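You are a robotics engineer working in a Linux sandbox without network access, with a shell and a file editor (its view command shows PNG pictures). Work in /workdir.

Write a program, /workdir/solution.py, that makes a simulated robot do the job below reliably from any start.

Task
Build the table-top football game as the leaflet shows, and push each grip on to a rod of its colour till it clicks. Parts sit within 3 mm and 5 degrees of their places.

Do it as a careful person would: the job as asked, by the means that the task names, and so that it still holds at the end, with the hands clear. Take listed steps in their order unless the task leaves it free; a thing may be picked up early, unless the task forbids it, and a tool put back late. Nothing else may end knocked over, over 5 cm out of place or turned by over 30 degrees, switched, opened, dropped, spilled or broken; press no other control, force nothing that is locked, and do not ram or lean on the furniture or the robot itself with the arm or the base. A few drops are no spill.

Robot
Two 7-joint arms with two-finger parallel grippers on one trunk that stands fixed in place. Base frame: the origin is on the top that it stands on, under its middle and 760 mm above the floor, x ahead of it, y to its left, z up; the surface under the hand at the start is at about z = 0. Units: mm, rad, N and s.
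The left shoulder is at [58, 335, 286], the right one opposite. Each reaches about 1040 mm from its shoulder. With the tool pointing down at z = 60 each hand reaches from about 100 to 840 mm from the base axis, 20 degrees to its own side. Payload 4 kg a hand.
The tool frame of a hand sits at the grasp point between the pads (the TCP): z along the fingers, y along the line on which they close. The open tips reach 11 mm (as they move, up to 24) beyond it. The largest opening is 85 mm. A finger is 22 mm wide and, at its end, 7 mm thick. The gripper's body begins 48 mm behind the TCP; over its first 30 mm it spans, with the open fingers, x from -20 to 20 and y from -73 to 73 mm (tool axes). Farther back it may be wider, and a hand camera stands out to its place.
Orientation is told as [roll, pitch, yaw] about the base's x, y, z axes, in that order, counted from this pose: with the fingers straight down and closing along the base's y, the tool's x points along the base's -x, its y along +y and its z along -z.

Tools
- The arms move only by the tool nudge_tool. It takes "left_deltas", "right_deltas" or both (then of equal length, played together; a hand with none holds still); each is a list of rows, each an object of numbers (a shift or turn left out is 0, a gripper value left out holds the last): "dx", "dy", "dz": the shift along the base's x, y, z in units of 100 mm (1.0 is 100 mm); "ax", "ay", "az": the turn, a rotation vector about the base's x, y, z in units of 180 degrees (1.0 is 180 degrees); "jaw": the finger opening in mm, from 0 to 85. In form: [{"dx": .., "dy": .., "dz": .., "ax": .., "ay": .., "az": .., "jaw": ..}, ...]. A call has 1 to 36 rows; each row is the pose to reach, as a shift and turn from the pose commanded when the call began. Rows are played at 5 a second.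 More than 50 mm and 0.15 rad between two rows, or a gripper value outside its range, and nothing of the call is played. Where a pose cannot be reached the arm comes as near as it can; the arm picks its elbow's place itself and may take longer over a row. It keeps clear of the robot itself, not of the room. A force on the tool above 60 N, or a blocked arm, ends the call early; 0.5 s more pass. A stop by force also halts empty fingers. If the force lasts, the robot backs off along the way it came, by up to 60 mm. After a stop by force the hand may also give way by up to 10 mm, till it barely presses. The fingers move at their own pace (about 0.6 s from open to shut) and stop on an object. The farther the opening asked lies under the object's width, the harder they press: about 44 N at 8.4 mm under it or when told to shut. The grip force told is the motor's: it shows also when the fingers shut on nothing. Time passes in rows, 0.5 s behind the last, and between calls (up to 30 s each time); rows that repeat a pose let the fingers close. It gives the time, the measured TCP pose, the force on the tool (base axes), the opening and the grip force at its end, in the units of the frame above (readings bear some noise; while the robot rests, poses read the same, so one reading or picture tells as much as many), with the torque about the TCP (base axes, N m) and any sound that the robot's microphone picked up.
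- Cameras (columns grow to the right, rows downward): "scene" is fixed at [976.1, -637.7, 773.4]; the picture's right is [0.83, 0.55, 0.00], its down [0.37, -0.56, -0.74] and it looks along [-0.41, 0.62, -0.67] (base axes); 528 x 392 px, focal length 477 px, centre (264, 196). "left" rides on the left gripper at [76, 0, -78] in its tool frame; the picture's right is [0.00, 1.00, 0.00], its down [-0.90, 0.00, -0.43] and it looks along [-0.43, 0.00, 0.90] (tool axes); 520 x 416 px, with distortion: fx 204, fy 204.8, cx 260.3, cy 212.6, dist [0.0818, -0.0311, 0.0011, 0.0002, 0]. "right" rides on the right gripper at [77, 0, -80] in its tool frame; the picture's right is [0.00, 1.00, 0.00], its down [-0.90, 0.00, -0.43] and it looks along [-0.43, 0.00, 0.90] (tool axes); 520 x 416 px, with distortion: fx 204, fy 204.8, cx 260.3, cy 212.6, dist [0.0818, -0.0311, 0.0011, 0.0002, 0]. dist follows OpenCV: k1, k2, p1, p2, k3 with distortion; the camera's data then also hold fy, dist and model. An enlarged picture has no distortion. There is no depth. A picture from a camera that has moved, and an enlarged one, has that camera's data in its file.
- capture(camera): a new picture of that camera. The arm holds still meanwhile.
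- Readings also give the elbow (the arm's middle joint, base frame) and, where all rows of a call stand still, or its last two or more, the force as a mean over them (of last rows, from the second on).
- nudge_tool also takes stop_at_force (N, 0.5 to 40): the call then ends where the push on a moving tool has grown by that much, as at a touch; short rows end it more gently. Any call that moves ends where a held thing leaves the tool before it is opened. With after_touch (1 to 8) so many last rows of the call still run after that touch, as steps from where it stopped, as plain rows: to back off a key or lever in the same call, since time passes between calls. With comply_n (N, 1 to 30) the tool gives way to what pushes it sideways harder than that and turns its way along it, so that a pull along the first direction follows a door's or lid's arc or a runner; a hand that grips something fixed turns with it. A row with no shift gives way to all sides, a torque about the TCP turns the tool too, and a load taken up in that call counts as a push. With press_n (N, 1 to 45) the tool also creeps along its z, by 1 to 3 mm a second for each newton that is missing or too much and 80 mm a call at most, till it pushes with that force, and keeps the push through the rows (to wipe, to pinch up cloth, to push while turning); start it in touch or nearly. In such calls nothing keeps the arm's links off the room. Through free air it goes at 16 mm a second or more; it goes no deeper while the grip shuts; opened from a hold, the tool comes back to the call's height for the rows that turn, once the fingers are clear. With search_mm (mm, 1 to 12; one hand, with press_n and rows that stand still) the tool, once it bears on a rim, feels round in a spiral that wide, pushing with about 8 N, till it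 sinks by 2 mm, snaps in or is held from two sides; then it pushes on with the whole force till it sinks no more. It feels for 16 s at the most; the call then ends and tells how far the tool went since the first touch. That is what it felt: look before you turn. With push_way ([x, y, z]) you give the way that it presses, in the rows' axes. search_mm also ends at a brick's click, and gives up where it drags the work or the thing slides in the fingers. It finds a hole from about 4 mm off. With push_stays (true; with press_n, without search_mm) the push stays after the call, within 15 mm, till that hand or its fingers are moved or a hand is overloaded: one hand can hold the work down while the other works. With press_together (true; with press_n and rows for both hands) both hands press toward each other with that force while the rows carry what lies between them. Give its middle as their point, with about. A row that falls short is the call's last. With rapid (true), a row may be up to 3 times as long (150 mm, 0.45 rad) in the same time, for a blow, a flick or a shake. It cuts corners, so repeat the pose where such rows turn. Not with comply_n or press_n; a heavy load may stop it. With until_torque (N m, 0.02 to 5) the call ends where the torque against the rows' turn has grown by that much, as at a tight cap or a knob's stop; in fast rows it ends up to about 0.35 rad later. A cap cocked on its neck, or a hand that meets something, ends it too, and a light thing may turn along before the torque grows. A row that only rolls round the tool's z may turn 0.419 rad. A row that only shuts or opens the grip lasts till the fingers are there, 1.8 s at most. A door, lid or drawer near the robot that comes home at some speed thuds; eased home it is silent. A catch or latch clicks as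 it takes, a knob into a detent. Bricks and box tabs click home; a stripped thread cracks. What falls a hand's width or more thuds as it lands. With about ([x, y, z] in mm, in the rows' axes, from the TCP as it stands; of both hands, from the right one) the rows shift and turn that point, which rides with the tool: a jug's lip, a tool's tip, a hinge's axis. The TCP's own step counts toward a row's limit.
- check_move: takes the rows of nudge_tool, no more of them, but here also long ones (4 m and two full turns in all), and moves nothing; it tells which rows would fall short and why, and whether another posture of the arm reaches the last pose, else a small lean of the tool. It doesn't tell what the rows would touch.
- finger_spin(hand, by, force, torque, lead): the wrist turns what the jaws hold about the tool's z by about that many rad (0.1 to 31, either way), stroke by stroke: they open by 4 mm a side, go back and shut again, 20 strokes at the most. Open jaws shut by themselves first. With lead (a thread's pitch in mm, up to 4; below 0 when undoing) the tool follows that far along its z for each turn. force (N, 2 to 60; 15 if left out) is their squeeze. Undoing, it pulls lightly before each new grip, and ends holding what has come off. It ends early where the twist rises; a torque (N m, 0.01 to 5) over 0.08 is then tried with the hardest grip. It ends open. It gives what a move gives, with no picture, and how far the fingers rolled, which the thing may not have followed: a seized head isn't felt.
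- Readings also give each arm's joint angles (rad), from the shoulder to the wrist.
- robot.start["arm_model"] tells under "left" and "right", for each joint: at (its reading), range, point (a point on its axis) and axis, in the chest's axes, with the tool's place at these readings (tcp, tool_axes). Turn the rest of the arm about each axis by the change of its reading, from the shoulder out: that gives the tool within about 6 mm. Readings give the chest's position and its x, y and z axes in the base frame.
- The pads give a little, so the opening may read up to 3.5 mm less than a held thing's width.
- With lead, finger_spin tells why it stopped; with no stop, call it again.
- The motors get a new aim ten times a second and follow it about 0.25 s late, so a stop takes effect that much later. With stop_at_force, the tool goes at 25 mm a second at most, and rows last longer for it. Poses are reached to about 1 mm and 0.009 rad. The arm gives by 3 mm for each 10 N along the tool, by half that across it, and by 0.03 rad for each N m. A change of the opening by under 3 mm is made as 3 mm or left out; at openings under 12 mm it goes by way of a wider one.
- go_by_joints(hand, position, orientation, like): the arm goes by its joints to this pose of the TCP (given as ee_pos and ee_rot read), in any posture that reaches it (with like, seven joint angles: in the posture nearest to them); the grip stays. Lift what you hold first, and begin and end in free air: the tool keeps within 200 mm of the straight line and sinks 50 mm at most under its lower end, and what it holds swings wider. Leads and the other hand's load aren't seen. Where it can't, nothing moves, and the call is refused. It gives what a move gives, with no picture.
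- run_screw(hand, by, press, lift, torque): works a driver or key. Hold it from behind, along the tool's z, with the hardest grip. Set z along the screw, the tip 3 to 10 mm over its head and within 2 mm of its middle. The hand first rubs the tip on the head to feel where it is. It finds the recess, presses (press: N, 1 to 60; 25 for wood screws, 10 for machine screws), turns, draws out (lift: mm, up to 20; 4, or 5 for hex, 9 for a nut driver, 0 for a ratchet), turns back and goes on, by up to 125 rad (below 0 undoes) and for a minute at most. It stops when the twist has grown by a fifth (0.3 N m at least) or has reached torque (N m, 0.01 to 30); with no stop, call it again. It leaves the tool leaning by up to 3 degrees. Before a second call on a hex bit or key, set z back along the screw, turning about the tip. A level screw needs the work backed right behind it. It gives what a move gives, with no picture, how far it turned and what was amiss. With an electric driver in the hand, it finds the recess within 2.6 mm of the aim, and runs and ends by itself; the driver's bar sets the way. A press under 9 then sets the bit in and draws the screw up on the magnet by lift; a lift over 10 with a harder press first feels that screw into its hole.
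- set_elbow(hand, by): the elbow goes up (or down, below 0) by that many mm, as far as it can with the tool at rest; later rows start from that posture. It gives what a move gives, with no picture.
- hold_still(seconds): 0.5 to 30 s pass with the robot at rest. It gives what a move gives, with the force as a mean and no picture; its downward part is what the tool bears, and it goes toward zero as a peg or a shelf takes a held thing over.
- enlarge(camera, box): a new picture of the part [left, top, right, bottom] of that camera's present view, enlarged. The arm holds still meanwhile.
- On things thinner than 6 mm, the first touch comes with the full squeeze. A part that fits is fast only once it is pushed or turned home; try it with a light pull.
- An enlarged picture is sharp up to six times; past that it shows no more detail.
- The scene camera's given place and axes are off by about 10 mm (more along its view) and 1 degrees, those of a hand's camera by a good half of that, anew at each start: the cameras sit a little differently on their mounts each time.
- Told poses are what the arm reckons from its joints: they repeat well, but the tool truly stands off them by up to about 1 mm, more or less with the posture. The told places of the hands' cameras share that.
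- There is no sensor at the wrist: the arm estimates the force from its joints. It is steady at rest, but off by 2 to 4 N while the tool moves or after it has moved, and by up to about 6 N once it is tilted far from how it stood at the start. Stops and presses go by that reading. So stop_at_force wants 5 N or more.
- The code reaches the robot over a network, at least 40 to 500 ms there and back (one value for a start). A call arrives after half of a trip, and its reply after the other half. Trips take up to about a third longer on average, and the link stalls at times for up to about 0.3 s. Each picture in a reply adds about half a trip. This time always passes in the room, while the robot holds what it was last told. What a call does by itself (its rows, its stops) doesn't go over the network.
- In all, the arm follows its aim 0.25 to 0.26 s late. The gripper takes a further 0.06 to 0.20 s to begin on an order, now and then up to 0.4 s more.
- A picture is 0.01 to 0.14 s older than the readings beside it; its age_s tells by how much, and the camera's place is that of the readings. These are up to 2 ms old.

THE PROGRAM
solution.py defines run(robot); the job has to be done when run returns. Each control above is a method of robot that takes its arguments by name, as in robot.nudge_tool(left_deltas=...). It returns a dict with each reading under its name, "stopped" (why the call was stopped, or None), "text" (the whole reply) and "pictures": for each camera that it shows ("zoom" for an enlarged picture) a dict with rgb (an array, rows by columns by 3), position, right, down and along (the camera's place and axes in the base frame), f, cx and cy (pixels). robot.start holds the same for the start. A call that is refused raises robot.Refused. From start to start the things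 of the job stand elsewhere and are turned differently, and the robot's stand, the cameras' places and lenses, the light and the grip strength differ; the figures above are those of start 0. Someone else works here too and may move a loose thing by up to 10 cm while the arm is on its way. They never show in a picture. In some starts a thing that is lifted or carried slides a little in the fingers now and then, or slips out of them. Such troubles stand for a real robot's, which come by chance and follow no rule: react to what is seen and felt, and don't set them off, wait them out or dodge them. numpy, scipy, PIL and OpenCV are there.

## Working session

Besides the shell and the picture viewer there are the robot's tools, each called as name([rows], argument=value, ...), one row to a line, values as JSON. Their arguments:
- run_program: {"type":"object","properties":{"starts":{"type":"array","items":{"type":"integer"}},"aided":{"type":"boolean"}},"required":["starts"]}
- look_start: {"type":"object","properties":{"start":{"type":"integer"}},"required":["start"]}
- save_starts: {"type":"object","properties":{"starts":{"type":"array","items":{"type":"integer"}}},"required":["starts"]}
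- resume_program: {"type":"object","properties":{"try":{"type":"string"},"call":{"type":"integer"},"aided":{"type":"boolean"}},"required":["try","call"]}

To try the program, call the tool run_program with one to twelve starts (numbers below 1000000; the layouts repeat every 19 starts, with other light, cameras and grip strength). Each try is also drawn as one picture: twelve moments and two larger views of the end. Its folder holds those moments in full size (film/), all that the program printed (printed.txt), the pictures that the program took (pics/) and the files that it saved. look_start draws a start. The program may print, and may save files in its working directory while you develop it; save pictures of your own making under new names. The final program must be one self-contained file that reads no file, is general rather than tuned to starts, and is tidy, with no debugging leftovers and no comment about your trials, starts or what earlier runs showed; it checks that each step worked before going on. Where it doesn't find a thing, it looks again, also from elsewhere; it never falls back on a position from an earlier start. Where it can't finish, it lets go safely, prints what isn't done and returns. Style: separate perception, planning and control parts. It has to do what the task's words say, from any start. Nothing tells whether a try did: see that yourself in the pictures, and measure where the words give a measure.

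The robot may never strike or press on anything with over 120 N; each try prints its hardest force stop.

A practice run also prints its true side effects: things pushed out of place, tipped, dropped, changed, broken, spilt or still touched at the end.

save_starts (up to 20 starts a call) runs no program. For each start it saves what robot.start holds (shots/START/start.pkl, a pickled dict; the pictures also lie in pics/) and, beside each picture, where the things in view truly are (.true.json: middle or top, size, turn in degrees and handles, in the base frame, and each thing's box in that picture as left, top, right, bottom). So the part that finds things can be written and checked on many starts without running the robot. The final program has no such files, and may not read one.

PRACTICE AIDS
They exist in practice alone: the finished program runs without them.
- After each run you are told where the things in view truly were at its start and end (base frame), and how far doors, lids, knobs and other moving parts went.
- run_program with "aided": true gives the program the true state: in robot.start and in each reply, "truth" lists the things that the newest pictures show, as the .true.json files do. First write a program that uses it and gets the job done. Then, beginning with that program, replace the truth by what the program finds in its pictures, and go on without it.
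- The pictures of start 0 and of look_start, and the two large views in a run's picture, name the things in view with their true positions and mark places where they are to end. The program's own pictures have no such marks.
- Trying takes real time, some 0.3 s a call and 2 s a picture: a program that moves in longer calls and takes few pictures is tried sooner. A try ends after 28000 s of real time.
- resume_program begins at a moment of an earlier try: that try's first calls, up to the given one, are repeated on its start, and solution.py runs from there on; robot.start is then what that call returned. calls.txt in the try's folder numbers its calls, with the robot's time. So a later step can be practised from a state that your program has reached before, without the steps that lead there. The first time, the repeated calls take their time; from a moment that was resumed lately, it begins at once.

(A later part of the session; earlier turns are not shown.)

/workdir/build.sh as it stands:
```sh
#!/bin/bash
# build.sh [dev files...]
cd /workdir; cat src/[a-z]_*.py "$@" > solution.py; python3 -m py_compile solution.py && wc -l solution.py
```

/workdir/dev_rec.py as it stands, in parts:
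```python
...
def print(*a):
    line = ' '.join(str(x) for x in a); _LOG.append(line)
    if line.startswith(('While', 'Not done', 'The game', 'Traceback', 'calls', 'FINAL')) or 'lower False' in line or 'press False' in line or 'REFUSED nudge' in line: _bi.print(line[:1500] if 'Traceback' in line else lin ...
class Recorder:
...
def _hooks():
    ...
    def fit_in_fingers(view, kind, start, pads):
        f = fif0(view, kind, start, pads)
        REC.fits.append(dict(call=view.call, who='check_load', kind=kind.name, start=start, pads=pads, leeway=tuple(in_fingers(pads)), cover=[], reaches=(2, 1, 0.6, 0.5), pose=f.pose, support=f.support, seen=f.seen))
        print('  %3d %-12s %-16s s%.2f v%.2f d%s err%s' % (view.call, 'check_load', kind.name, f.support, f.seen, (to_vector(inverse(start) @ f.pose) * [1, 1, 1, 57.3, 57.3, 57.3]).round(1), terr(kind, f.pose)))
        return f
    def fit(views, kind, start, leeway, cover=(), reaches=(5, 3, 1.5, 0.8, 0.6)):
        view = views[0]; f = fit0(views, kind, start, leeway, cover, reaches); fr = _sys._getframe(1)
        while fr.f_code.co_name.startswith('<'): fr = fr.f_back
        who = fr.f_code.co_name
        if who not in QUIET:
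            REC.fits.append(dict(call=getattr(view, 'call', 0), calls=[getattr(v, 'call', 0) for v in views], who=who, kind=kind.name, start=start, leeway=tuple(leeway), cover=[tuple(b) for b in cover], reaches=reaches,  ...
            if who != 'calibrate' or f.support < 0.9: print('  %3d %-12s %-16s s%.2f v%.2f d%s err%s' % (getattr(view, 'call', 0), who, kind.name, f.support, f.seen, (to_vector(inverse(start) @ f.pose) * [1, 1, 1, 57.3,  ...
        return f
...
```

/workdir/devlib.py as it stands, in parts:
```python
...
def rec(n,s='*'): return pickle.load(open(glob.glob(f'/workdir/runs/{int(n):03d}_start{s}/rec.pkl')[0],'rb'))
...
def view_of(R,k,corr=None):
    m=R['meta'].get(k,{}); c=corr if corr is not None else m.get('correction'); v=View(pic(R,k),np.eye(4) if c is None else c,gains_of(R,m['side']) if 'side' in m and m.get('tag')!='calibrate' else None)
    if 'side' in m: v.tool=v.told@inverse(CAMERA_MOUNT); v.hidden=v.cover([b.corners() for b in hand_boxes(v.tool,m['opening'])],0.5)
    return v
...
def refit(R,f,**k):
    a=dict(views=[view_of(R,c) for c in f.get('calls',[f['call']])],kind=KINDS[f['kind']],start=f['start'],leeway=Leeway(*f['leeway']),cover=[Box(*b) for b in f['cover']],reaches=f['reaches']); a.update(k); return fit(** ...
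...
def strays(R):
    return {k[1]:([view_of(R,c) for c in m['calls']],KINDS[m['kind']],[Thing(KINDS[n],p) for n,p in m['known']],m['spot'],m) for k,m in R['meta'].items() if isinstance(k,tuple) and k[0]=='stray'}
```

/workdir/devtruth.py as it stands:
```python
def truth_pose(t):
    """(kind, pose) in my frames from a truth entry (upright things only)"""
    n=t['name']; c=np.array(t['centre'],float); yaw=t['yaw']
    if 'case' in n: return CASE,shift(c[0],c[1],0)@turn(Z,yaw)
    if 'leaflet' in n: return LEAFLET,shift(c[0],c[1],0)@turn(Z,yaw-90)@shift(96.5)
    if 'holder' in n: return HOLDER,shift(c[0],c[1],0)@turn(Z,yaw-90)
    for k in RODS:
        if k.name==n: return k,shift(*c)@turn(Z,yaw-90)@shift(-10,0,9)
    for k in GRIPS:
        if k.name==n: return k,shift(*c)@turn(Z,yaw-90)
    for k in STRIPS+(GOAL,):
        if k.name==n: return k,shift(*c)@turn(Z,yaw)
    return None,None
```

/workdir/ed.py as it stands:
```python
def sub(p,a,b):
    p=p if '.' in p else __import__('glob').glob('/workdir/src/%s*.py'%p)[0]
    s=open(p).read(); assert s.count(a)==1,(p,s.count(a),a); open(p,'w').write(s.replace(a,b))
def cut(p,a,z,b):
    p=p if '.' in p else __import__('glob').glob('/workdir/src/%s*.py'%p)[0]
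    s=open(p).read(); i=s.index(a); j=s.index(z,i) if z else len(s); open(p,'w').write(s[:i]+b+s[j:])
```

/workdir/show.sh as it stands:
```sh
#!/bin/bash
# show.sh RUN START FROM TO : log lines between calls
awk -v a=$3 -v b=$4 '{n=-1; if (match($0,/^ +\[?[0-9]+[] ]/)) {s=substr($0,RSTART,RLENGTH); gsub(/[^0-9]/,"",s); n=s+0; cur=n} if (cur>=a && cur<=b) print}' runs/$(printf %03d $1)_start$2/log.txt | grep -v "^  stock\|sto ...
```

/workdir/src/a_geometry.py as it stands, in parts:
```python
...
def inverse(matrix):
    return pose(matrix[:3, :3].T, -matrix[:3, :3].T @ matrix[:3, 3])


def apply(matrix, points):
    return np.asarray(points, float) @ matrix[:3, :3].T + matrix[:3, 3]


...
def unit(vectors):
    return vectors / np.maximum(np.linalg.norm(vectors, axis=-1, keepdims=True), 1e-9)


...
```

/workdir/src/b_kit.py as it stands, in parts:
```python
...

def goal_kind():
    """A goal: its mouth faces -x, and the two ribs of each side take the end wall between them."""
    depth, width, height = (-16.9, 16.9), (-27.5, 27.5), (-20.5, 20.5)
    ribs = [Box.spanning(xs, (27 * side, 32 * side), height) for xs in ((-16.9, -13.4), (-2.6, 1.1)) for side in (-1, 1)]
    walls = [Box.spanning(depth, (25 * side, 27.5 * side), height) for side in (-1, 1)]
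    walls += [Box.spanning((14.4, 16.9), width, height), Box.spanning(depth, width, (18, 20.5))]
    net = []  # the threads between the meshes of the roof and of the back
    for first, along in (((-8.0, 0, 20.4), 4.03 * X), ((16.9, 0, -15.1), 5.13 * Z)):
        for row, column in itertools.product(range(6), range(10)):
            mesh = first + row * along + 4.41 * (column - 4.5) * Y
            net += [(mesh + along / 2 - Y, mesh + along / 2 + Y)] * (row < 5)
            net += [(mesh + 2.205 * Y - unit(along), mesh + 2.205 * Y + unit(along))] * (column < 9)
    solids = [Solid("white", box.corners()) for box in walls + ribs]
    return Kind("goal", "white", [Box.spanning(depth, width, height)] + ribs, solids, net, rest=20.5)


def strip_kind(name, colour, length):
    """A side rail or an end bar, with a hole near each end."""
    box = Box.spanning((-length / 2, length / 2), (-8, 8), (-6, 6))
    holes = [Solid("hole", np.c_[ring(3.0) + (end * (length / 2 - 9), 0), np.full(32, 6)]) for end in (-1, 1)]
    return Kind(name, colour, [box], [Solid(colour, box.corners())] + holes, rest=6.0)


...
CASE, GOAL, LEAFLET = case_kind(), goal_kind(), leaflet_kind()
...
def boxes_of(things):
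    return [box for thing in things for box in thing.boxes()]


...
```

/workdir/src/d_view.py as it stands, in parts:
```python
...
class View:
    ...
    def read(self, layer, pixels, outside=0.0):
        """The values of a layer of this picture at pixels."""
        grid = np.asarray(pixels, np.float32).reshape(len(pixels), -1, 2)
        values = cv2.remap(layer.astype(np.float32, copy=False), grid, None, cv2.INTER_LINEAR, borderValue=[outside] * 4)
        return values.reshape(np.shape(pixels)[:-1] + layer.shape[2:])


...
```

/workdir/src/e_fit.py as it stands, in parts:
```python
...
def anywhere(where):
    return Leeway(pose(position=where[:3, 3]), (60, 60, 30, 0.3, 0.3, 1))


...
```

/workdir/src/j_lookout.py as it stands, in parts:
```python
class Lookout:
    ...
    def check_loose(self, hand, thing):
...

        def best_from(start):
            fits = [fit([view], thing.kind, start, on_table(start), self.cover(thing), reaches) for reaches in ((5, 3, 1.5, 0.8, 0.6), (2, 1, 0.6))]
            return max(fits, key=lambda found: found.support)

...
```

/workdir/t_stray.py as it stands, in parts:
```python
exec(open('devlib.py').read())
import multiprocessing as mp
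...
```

View /workdir/v/a.png

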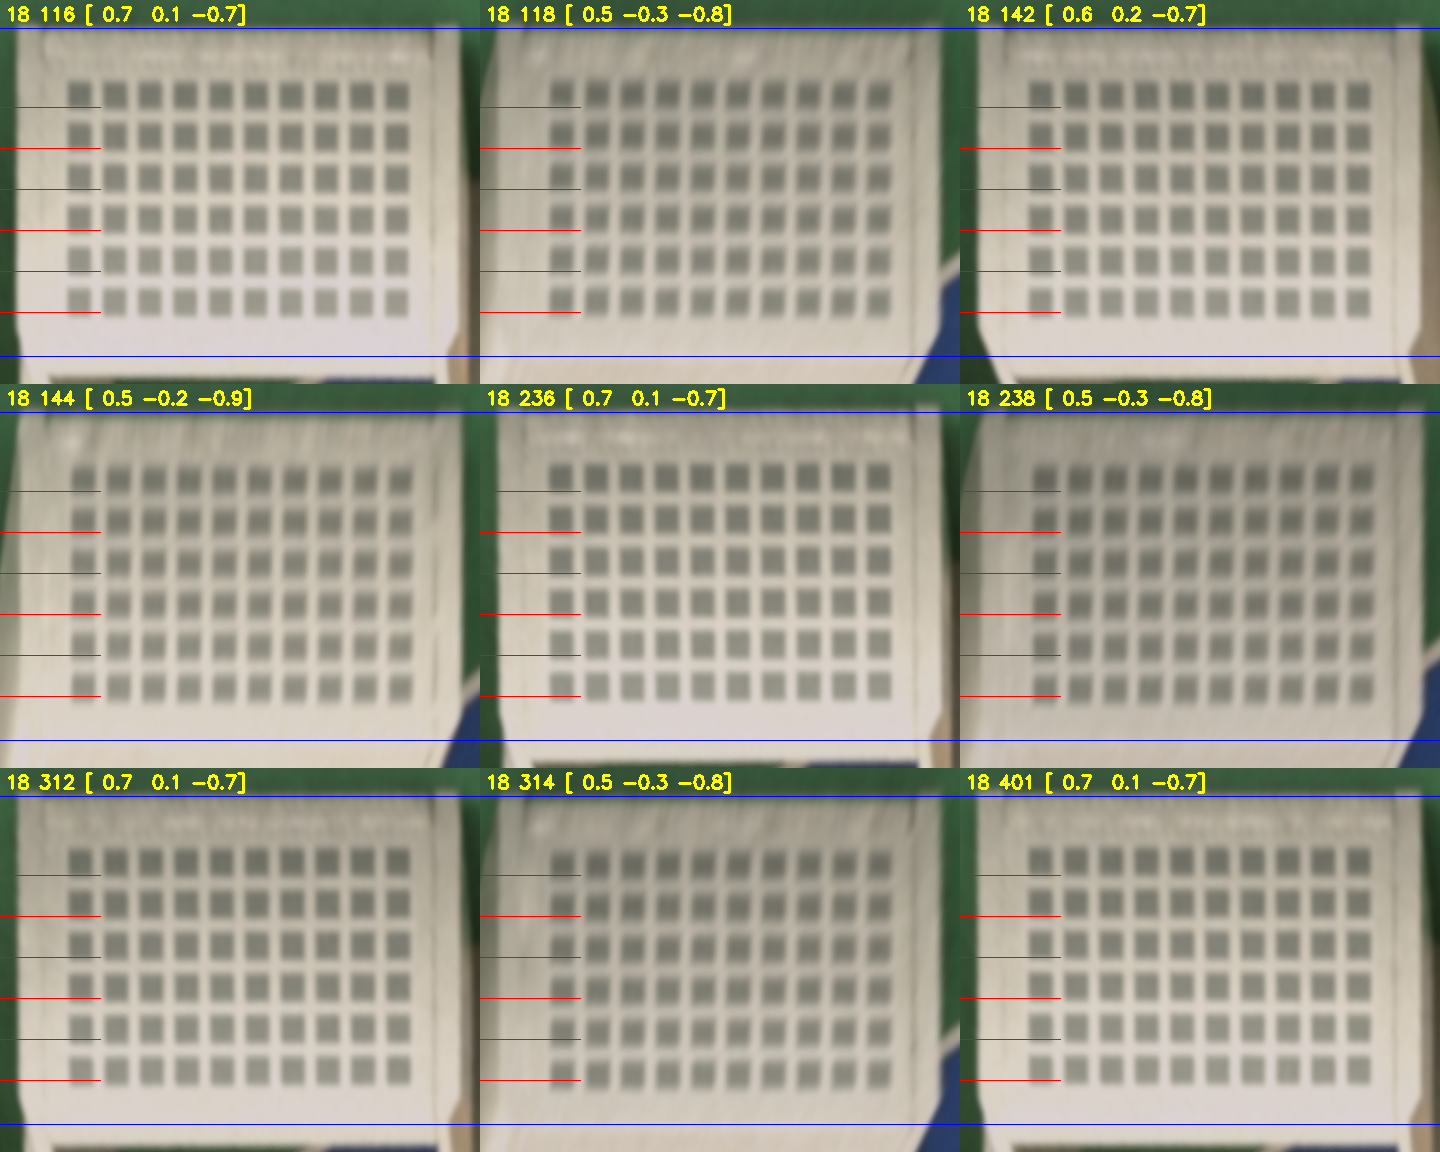

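```bash
cd /workdir; export OMP_NUM_THREADS=1; cat > /tmp/g4.py <<'E'
exec(open('devlib.py').read())
import copy
def variant(first):
    src=open('src/b_kit.py').read(); i=src.index('def goal_kind'); j=src.index('def strip_kind')
    ns=dict(globals()); exec(src[i:j].replace('(16.9, 0, -15.1)',str(first)),ns); return ns['goal_kind']()
Ks={f:variant(f) for f in [(16.9,0,-15.1),(17.2,0,-14.6),(17.45,0,-14.5),(17.45,0,-14.2),(16.9,0,-14.3)]}
rows={}
for n,s in ((24,18),(24,0),(24,17),(23,9),(23,10),(23,14),(21,8),(21,11),(21,12),(21,16),(21,4),(21,5)):
  R=rec(n,s)
  for k,(V,kind,known,spot,m) in list(strays(R).items())[:1]:
    if kind is not GOAL or m['pose'] is None: continue
    p=m['pose']; rows.setdefault('stray',[]).append([fit(V,K,p,anywhere(p),boxes_of(known),(3,1.5,0.8,0.6)).support for K in Ks.values()])
  for f in R['fits']:
    if f['kind']=='goal' and f['who'] in ('check_load','sits','best_from') and f['support']>0.45:
        v=view_of(R,f['call']); e=unit(apply(inverse(f['pose']),v.eye))
        if e[0]>0.25: rows.setdefault(f['who'],[]).append([refit(R,f,kind=K).support for K in Ks.values()])
print(list(Ks))
for w,r in rows.items(): print(w,len(r),np.mean(r,0),np.min(r,0))
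E
python3 /tmp/g4.py
```

```text
[(16.9, 0, -15.1), (17.2, 0, -14.6), (17.45, 0, -14.5), (17.45, 0, -14.2), (16.9, 0, -14.3)]
stray 2 [0.55 0.67 0.66 0.66 0.66] [0.41 0.64 0.63 0.62 0.63]
best_from 12 [0.8  0.78 0.79 0.79 0.8 ] [0.46 0.46 0.46 0.46 0.46]
check_load 29 [0.75 0.73 0.71 0.71 0.72] [0.46 0.53 0.27 0.54 0.48]
sits 13 [0.88 0.88 0.88 0.88 0.87] [0.66 0.67 0.66 0.67 0.64]
```

```bash
cd /workdir; python3 - <<'E'
from ed import *
sub('b_kit','(16.9, 0, -15.1)','(17.2, 0, -14.6)')
E
./build.sh devtruth.py dev_rec.py
```

```text
2426 solution.py
```

run_program(starts=[23,24,32,34,21,22,26], aided=true)

```text
start 23: the program ran to its end; ended at 264 s after 82 calls; force stops 0; side effects: none; picture: runs/025_start23/film.png
truly, at the start (base frame, mm): football game case middle [495.0, -389.0, 41.0], turned 45.0 degrees; red defence rod middle [186.0, -572.0, 34.0], turned 51.0 degrees; blue attack rod middle [228.0, -489.0, 34.0], turned -129.0 degrees; red attack rod middle [158.0, -607.0, 34.0], turned 51.0 degrees; blue defence rod middle [199.0, -524.0, 34.0], turned -129.0 degrees; goal middle [584.0, -3.0, 21.0], turned 45.0 degrees; side rail middle [693.0, -258.0, 6.0], turned 132.0 degrees; red end bar middle [776.0, -200.0, 6.0], turned 126.0 degrees; goal middle [652.0, 30.0, 21.0], turned 52.0 degrees; side rail middle [689.0, -195.0, 6.0], turned 135.0 degrees; blue end bar middle [828.0, -152.0, 6.0], turned 140.0 degrees; red grip middle [597.0, -528.0, 8.0], turned 37.0 degrees; blue grip middle [270.0, -436.0, 8.0], turned -135.0 degrees; red grip middle [535.0, -572.0, 8.0], turned 25.0 degrees; blue grip middle [396.0, -311.0, 8.0], turned -102.0 degrees; football game leaflet middle [308.0, -169.0, 133.0],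 turned 44.0 degrees
truly, at the end (base frame, mm): football game case middle [495.0, -389.0, 41.0], turned 45.0 degrees; red defence rod middle [186.0, -572.0, 34.0], turned 51.0 degrees; blue attack rod middle [228.0, -489.0, 34.0], turned -129.0 degrees; red attack rod middle [158.0, -607.0, 34.0], turned 51.0 degrees; blue defence rod middle [199.0, -524.0, 34.0], turned -129.0 degrees; goal middle [584.0, -3.0, 21.0], turned 45.0 degrees; side rail middle [693.0, -258.0, 6.0], turned 132.0 degrees; red end bar middle [776.0, -200.0, 6.0], turned 126.0 degrees; goal middle [652.0, 30.0, 21.0], turned 52.0 degrees; side rail middle [689.0, -195.0, 6.0], turned 135.0 degrees; blue end bar middle [828.0, -152.0, 6.0], turned 140.0 degrees; red grip middle [597.0, -528.0, 8.0], turned 37.0 degrees; blue grip middle [270.0, -436.0, 8.0], turned -135.0 degrees; red grip middle [451.0, 126.0, 8.0], turned -45.0 degrees; blue grip middle [396.0, -311.0, 8.0], turned -102.0 degrees; football game leaflet middle [308.0, -169.0, 133.0], turned 44.0 degrees
While making room round the case: the right hand has no clear way to [ 216. -768.  380.].
While looking over the table: the right hand has no clear way to [ 216. -768.  380.].
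While looking over the table: the right hand has no clear way to [ 216. -768.  380.].
While looking over the table: the right hand has no clear way to [ 216. -768.  380.].
While looking over the table: the right hand has no clear way to [ 216. -768.  380.].
While looking over the table: the right hand has no clear way to [ 216. -768.  380.].
While looking over the table: the right hand has no clear way to [ 216. -768.  380.].
Not done: making room round the case; fitting the goal; fitting the goal; fitting the red 
calls 82 cpu 93

start 24: the program ran to its end; ended at 1033 s after 419 calls; force stops 0; side effects: none; picture: runs/025_start24/film.png
truly, at the start (base frame, mm): football game case middle [524.0, 11.0, 41.0], turned 178.0 degrees; red defence rod middle [489.0, -332.0, 34.0], turned 74.0 degrees; blue attack rod middle [494.0, -239.0, 34.0], turned -106.0 degrees; red attack rod middle [476.0, -375.0, 34.0], turned 74.0 degrees; blue defence rod middle [482.0, -283.0, 34.0], turned -106.0 degrees; goal middle [454.0, 360.0, 21.0], turned 111.0 degrees; side rail middle [549.0, 220.0, 6.0], turned -164.0 degrees; red end bar middle [617.0, 359.0, 6.0], turned 173.0 degrees; goal middle [320.0, 397.0, 21.0], turned 87.0 degrees; side rail middle [525.0, 305.0, 6.0], turned -179.0 degrees; blue end bar middle [606.0, 421.0, 6.0], turned 174.0 degrees; red grip middle [635.0, -121.0, 8.0], turned 109.0 degrees; blue grip middle [408.0, -159.0, 8.0], turned -102.0 degrees; red grip middle [672.0, -200.0, 8.0], turned 125.0 degrees; blue grip middle [429.0, -106.0, 8.0], turned -87.0 degrees; rod holder middle [485.0, -307.0, 23.0], turned 74.0 degrees
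truly, at the end (base frame, mm): football game case middle [524.0, 11.0, 41.0], turned 178.0 degrees; red defence rod middle [614.0, 18.0, 40.0], turned 178.0 degrees; blue attack rod middle [554.0, 0.0, 40.0], turned -2.0 degrees; red attack rod middle [495.0, 22.0, 40.0], turned 178.0 degrees; blue defence rod middle [434.0, 4.0, 40.0], turned -2.0 degrees; goal middle [676.0, 6.0, 33.0], turned -2.0 degrees; side rail middle [526.0, 92.0, 60.0], turned 178.0 degrees; red end bar middle [666.0, 6.0, 72.0], turned 88.0 degrees; goal middle [370.0, 17.0, 33.0], turned 178.0 degrees; side rail middle [520.0, -69.0, 60.0], turned 178.0 degrees; blue end bar middle [380.0, 16.0, 72.0], turned 88.0 degrees; red grip middle [499.0, 139.0, 49.0], turned 178.0 degrees; blue grip middle [430.0, -113.0, 49.0], turned -2.0 degrees; red grip middle [619.0, 135.0, 49.0], turned 178.0 degrees; blue grip middle [550.0, -117.0, 49.0], turned -2.0 degrees
The game is built.
calls 419 cpu 191

start 32: the program ran to its end; ended at 1008 s after 463 calls; force stops 0; side effects: none; picture: runs/025_start32/film.png
truly, at the start (base frame, mm): football game case middle [461.0, -305.0, 41.0], turned -42.0 degrees; red defence rod middle [200.0, -530.0, 34.0], turned 54.0 degrees; blue attack rod middle [238.0, -446.0, 34.0], turned -126.0 degrees; red attack rod middle [173.0, -566.0, 34.0], turned 54.0 degrees; blue defence rod middle [211.0, -482.0, 34.0], turned -126.0 degrees; goal middle [607.0, 33.0, 21.0], turned 66.0 degrees; side rail middle [622.0, -123.0, 6.0], turned 135.0 degrees; red end bar middle [756.0, -113.0, 6.0], turned 132.0 degrees; goal middle [555.0, 103.0, 21.0], turned 42.0 degrees; side rail middle [658.0, -100.0, 6.0], turned 133.0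 degrees; blue end bar middle [802.0, -71.0, 6.0], turned 142.0 degrees; red grip middle [381.0, -479.0, 8.0], turned 39.0 degrees; blue grip middle [304.0, -348.0, 8.0], turned -135.0 degrees; red grip middle [445.0, -463.0, 8.0], turned 37.0 degrees; blue grip middle [272.0, -288.0, 8.0], turned -136.0 degrees; football game leaflet middle [245.0, -68.0, 133.0], turned 45.0 degrees
truly, at the end (base frame, mm): football game case middle [461.0, -303.0, 41.0], turned -41.0 degrees; red defence rod middle [387.0, -251.0, 40.0], turned -42.0 degrees; blue attack rod middle [445.0, -276.0, 40.0], turned 139.0 degrees; red attack rod middle [476.0, -331.0, 40.0], turned -41.0 degrees; blue defence rod middle [535.0, -355.0, 40.0], turned 138.0 degrees; goal middle [346.0, -202.0, 33.0], turned 139.0 degrees; side rail middle [408.0, -363.0, 60.0], turned 139.0 degrees; red end bar middle [353.0, -209.0, 72.0], turned 49.0 degrees; goal middle [576.0, -404.0, 33.0], turned -41.0 degrees; side rail middle [513.0, -243.0, 60.0], turned 139.0 degrees; blue end bar middle [569.0, -398.0, 72.0], turned 49.0 degrees; red grip middle [399.0, -419.0, 49.0], turned -41.0 degrees; blue grip middle [612.0, -268.0, 49.0], turned 138.0 degrees; red grip middle [309.0, -339.0, 49.0], turned -42.0 degrees; blue grip middle [522.0, -188.0, 49.0], turned 139.0 degrees
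  lower False [ 0.77  0.13 54.02] [ 0.5  0.1 -1.1]
  press False 2 5 8 9 2
  press False 3 6 7 10 4
  press False 1 3 6 7 10 2
The game is built.
calls 463 cpu 190

start 34: the program ran to its end; ended at 1281 s after 588 calls; force stops 0; side effects: none; picture: runs/025_start34/film.png
truly, at the start (base frame, mm): football game case middle [495.0, -389.0, 41.0], turned 45.0 degrees; red defence rod middle [176.0, -573.0, 34.0], turned 31.0 degrees; blue attack rod middle [243.0, -509.0, 34.0], turned -149.0 degrees; red attack rod middle [137.0, -596.0, 34.0], turned 31.0 degrees; blue defence rod middle [204.0, -533.0, 34.0], turned -149.0 degrees; goal middle [669.0, -117.0, 21.0], turned 42.0 degrees; side rail middle [666.0, -212.0, 6.0], turned 127.0 degrees; red end bar middle [796.0, -233.0, 6.0], turned 128.0 degrees; goal middle [738.0, -84.0, 21.0], turned 50.0 degrees; side rail middle [628.0, -457.0, 6.0], turned -145.0 degrees; blue end bar middle [858.0, -166.0, 6.0], turned 134.0 degrees; red grip middle [500.0, -599.0, 8.0], turned 33.0 degrees; blue grip middle [331.0, -364.0, 8.0], turned -133.0 degrees; red grip middle [425.0, -663.0, 8.0], turned 47.0 degrees; blue grip middle [308.0, -403.0, 8.0], turned -141.0 degrees; rod holder middle [190.0, -553.0, 23.0], turned 31.0 degrees
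truly, at the end (base frame, mm): football game case middle [495.0, -389.0, 41.0], turned 45.0 degrees; red defence rod middle [438.0, -459.0, 40.0], turned 45.0 degrees; blue attack rod middle [467.0, -403.0, 40.0], turned -135.0 degrees; red attack rod middle [524.0, -375.0, 40.0], turned 45.0 degrees; blue defence rod middle [553.0, -318.0, 40.0], turned -136.0 degrees; goal middle [387.0, -497.0, 33.0], turned -135.0 degrees; side rail middle [552.0, -446.0, 60.0], turned 45.0 degrees; red end bar middle [394.0, -490.0, 72.0], turned -45.0 degrees; goal middle [604.0, -281.0, 33.0], turned 45.0 degrees; side rail middle [439.0, -332.0, 60.0], turned -135.0 degrees; blue end bar middle [598.0, -288.0, 72.0], turned 135.0 degrees; red grip middle [606.0, -458.0, 49.0], turned 45.0 degrees; blue grip middle [471.0, -235.0, 49.0], turned -136.0 degrees; red grip middle [520.0, -543.0, 49.0], turned 45.0 degrees; blue grip middle [385.0, -320.0, 49.0], turned -135.0 degrees; rod holder middle [190.0, -553.0, 23.0], turned 31.0 degrees
While fitting the blue end bar: the left hand did not get to [ 594. -285.  125.]: out of r
While fitting the blue end bar: the left hand did not get to [ 595. -285.  125.]: out of r
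While pushing a grip on to the blue attack rod: the left hand has no clear way to [ 396. -
The game is built.
calls 588 cpu 238

start 21: the program ran to its end; ended at 908 s after 395 calls; force stops 0; side effects: none; picture: runs/025_start21/film.png
truly, at the start (base frame, mm): football game case middle [525.0, 25.0, 41.0], turned 90.0 degrees; red defence rod middle [439.0, -346.0, 34.0], turned 96.0 degrees; blue attack rod middle [410.0, -258.0, 34.0], turned -84.0 degrees; red attack rod middle [444.0, -390.0, 34.0], turned 96.0 degrees; blue defence rod middle [415.0, -303.0, 34.0], turned -84.0 degrees; goal middle [336.0, 386.0, 21.0], turned 77.0 degrees; side rail middle [552.0, 237.0, 6.0], turned -177.0 degrees; red end bar middle [608.0, 367.0, 6.0], turned -174.0 degrees; goal middle [450.0, 413.0, 21.0], turned 105.0 degrees; side rail middle [407.0, 312.0, 6.0], turned -177.0 degrees; blue end bar middle [604.0, 439.0, 6.0], turned 174.0 degrees; red grip middle [704.0, -89.0, 8.0], turned 89.0 degrees; blue grip middle [373.0, -160.0, 8.0], turned -91.0 degrees; red grip middle [679.0, -161.0, 8.0], turned 103.0 degrees; blue grip middle [401.0, -61.0, 8.0], turned -122.0 degrees; football game leaflet middle [235.0, 40.0, 133.0], turned 90.0 degrees
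truly, at the end (base frame, mm): football game case middle [525.0, 25.0, 41.0], turned 90.0 degrees; red defence rod middle [535.0, -65.0, 40.0], turned 90.0 degrees; blue attack rod middle [515.0, -5.0, 40.0], turned -90.0 degrees; red attack rod middle [535.0, 55.0, 40.0], turned 90.0 degrees; blue defence rod middle [516.0, 115.0, 40.0], turned -90.0 degrees; goal middle [526.0, 178.0, 33.0], turned 90.0 degrees; side rail middle [606.0, 25.0, 60.0], turned 90.0 degrees; red end bar middle [525.0, -118.0, 72.0], turned 180.0 degrees; goal middle [525.0, -128.0, 33.0], turned -90.0 degrees; side rail middle [446.0, 25.0, 60.0], turned 90.0 degrees; blue end bar middle [526.0, 168.0, 72.0], turned 180.0 degrees; red grip middle [652.0, -66.0, 49.0], turned 90.0 degrees; blue grip middle [398.0, -5.0, 49.0], turned -90.0 degrees; red grip middle [652.0, 54.0, 49.0], turned 90.0 degrees; blue grip middle [399.0, 115.0, 49.0], turned -90.0 degrees
The game is built.
calls 395 cpu 132

start 22: the program ran to its end; ended at 955 s after 404 calls; force stops 0; side effects: none; picture: runs/025_start22/film.png
truly, at the start (base frame, mm): football game case middle [475.0, -25.0, 41.0], turned 90.0 degrees; red defence rod middle [504.0, -353.0, 34.0], turned 96.0 degrees; blue attack rod middle [475.0, -266.0, 34.0], turned -84.0 degrees; red attack rod middle [508.0, -398.0, 34.0], turned 96.0 degrees; blue defence rod middle [479.0, -310.0, 34.0], turned -84.0 degrees; goal middle [348.0, 327.0, 21.0], turned 87.0 degrees; side rail middle [503.0, 186.0, 6.0], turned -178.0 degrees; red end bar middle [547.0, 320.0, 6.0], turned 176.0 degrees; goal middle [338.0, 405.0, 21.0], turned 86.0 degrees; side rail middle [389.0, 270.0, 6.0], turned -178.0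 degrees; blue end bar middle [565.0, 399.0, 6.0], turned -174.0 degrees; red grip middle [596.0, -77.0, 8.0], turned 60.0 degrees; blue grip middle [324.0, -133.0, 8.0], turned -69.0 degrees; red grip middle [645.0, -239.0, 8.0], turned 54.0 degrees; blue grip middle [327.0, -170.0, 8.0], turned -90.0 degrees; rod holder middle [492.0, -332.0, 23.0], turned 96.0 degrees
truly, at the end (base frame, mm): football game case middle [475.0, -25.0, 41.0], turned 90.0 degrees; red defence rod middle [485.0, -115.0, 40.0], turned 90.0 degrees; blue attack rod middle [465.0, -55.0, 40.0], turned -90.0 degrees; red attack rod middle [486.0, 5.0, 40.0], turned 90.0 degrees; blue defence rod middle [465.0, 65.0, 40.0], turned -90.0 degrees; goal middle [475.0, 128.0, 33.0], turned 90.0 degrees; side rail middle [395.0, -25.0, 60.0], turned 90.0 degrees; red end bar middle [475.0, -168.0, 72.0], turned 180.0 degrees; goal middle [475.0, -178.0, 33.0], turned -90.0 degrees; side rail middle [555.0, -25.0, 60.0], turned 90.0 degrees; blue end bar middle [475.0, 118.0, 72.0], turned -180.0 degrees; red grip middle [603.0, 5.0, 49.0], turned 90.0 degrees; blue grip middle [348.0, 66.0, 49.0], turned -90.0 degrees; red grip middle [602.0, -116.0, 49.0], turned 90.0 degrees; blue grip middle [348.0, -55.0, 49.0], turned -90.0 degrees
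The game is built.
calls 404 cpu 177

start 26: the program ran to its end; ended at 873 s after 417 calls; force stops 0; side effects: none; picture: runs/025_start26/film.png
truly, at the start (base frame, mm): football game case middle [625.0, 25.0, 41.0], turned 90.0 degrees; red defence rod middle [666.0, -333.0, 34.0], turned 83.0 degrees; blue attack rod middle [656.0, -241.0, 34.0], turned -97.0 degrees; red attack rod middle [661.0, -378.0, 34.0], turned 83.0 degrees; blue defence rod middle [651.0, -286.0, 34.0], turned -97.0 degrees; goal middle [495.0, 352.0, 21.0], turned 89.0 degrees; side rail middle [599.0, 252.0, 6.0], turned 178.0 degrees; red end bar middle [702.0, 344.0, 6.0], turned -179.0 degrees; goal middle [479.0, 433.0, 21.0], turned 120.0 degrees; side rail middle [638.0, 302.0, 6.0], turned -177.0 degrees; blue end bar middle [728.0, 425.0, 6.0], turned 158.0 degrees; red grip middle [770.0, -92.0, 8.0], turned 120.0 degrees; blue grip middle [380.0, -131.0, 8.0], turned -67.0 degrees; red grip middle [791.0, -163.0, 8.0], turned 52.0 degrees; blue grip middle [474.0, -62.0, 8.0], turned -87.0 degrees; football game leaflet middle [330.0, 118.0, 133.0], turned 91.0 degrees
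truly, at the end (base frame, mm): football game case middle [625.0, 25.0, 41.0], turned 90.0 degrees; red defence rod middle [635.0, -65.0, 40.0], turned 90.0 degrees; blue attack rod middle [615.0, -5.0, 40.0], turned -90.0 degrees; red attack rod middle [636.0, 55.0, 40.0], turned 90.0 degrees; blue defence rod middle [615.0, 116.0, 40.0], turned -90.0 degrees; goal middle [625.0, 178.0, 33.0], turned 90.0 degrees; side rail middle [704.0, 26.0, 60.0], turned -90.0 degrees; red end bar middle [625.0, -117.0, 72.0], turned 180.0 degrees; goal middle [625.0, -128.0, 33.0], turned -90.0 degrees; side rail middle [545.0, 25.0, 60.0], turned 90.0 degrees; blue end bar middle [625.0, 168.0, 72.0], turned 180.0 degrees; red grip middle [752.0, -65.0, 49.0], turned 90.0 degrees; blue grip middle [498.0, -4.0, 49.0], turned -90.0 degrees; red grip middle [753.0, 55.0, 49.0], turned 90.0 degrees; blue grip middle [498.0, 116.0, 49.0], turned -90.0 degrees
The game is built.
calls 417 cpu 155
```

```bash
cd /workdir; export OMP_NUM_THREADS=1; cat replay.py; ./show.sh 25 23 40 90 200; grep -n "While" runs/025_start34/log.txt
```

```text
"""replay(run, start, until) -> namespace with the Builder stopped before call until+1 (code of that run)"""
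import glob,pickle,cv2,numpy as np,io,contextlib,sys
class Stop(BaseException): pass
class Fake:
    replaying=True
    class Refused(Exception): pass
    def __init__(s,R,until): s.R=R; s.start=R['start']; s.k=0; s.until=until
    def __getattr__(s,name):
        def call(**kw):
            if s.k>=min(s.until,len(s.R['log'])): raise Stop
            n,k0,r=s.R['log'][s.k]; s.k+=1
            if n!=name: print('DIVERGED at',s.k,n,name,file=sys.stderr); raise Stop
            if isinstance(r,str): raise s.Refused(r)
            r=dict(r)
            if 'pictures' in r: r['pictures']={k:{**p,'rgb':cv2.imdecode(np.frombuffer(p['rgb'],np.uint8),1)} for k,p in r['pictures'].items()}
            return r
        return call
def plain(B,N):
    """state in a form that can be loaded under other code"""
    T=B.table; ix={id(t):i for i,t in enumerate(T.things)}
    return dict(things=[(t.kind.name,t.pose,ix.get(id(t.base))) for t in T.things],outline=T.outline,start=B.crew.link.robot.start,readings={k:v for k,v in B.crew.link.readings.items() if k!='pictures'},
      hands={s:dict(tool=h.tool,correction=h.correction,load=h.load and (ix.get(id(h.load.thing)),)+tuple(h.load[1:])) for s,h in B.crew.hands.items()})
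if __name__=='__main__':
    n,s,until=map(int,sys.argv[1].split(':')); d=glob.glob(f'runs/{n:03d}_start{s}')[0]; R=pickle.load(open(d+'/rec.pkl','rb'))
    N={'__name__':'sol'}; exec(compile(open(d+'/solution.py').read(),'sol','exec'),N); F=Fake(R,until); N['REC']=N['Recorder'](F); B=N['Builder'](N['REC'])
    try:
        with contextlib.redirect_stdout(io.StringIO()): B.build()
    except Stop: pass
    pickle.dump(plain(B,N),open(f'v/state_{n}_{s}_{until}.pkl','wb')); print('saved at',F.k)
 68 best_from red grip s0.82 v1.00 d[-0. -0.3 -0.1 -0. -0. -0.2] err(-0.5 -1.2 -0.1|-180.0)
 68 best_from red grip s0.82 v1.00 d[-0. -0.3 -0.1 -0. -0. -0.2] err(-0.5 -1.2 -0.1|-180.0)
 68 best_from red grip s0.95 v1.00 d[ 0.8 0.3 -0. -0. -0. -0.2] err(0.3 -1.2 -0.1|0.0)
 68 best_from red grip s0.94 v1.00 d[ 0.8 0.3 -0. -0. -0. -0.2] err(0.3 -1.2 -0.1|0.0)
 71 best_from red grip s0.83 v1.00 d[ 0.6 -0. -0.8 -0. -0. 0.1] err(0.8 -1.2 -0.8|0.2)
 71 best_from red grip s0.91 v1.00 d[ 0.6 -0. -0.8 -0. -0. 0.2] err(0.9 -1.2 -0.8|0.2)
 71 best_from red grip s0.60 v1.00 d[ 0.4 0. -0.2 0. 0. 0.2] err(-0.1 -1.2 -0.3|-179.7)
 71 best_from red grip s0.62 v1.00 d[ 0.3 0. -0.4 0. 0. 0.2] err(-0.0 -1.2 -0.4|-179.8)
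 took right cost 0.9 lean 12 open +14 width 15.6 to [450. 125. 8.]
 77 check_load red grip s0.87 v0.48 d[-0.2 -0. 1. -0. -0.1 -0.1] err(1.3 -0.2 0.0|-0.1)
 lower True [-0.08 0.29 -0.18] [-0.6 0.2 2.2]
While making room round the case: the right hand has no clear way to [ 216. -768. 380.].
While looking over the table: the right hand has no clear way to [ 216. -768. 380.].
While looking over the table: the right hand has no clear way to [ 216. -768. 380.].
While looking over the table: the right hand has no clear way to [ 216. -768. 380.].
While looking over the table: the right hand has no clear way to [ 216. -768. 380.].
While looking over the table: the right hand has no clear way to [ 216. -768. 380.].
While looking over the table: the right hand has no clear way to [ 216. -768. 380.].
Not done: making room round the case; fitting the goal; fitting the goal; fitting the red defence rod; fitting the red attack rod; fitting the blue attack rod; fitting the blue defence rod; checking t
calls 82 cpu 93
99:While fitting the blue end bar: the left hand did not get to [ 594. -285.  125.]: out of reach.
112:While fitting the blue end bar: the left hand did not get to [ 595. -285.  125.]: out of reach.
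223:While pushing a grip on to the blue attack rod: the left hand has no clear way to [ 396. -320.  158.].
```

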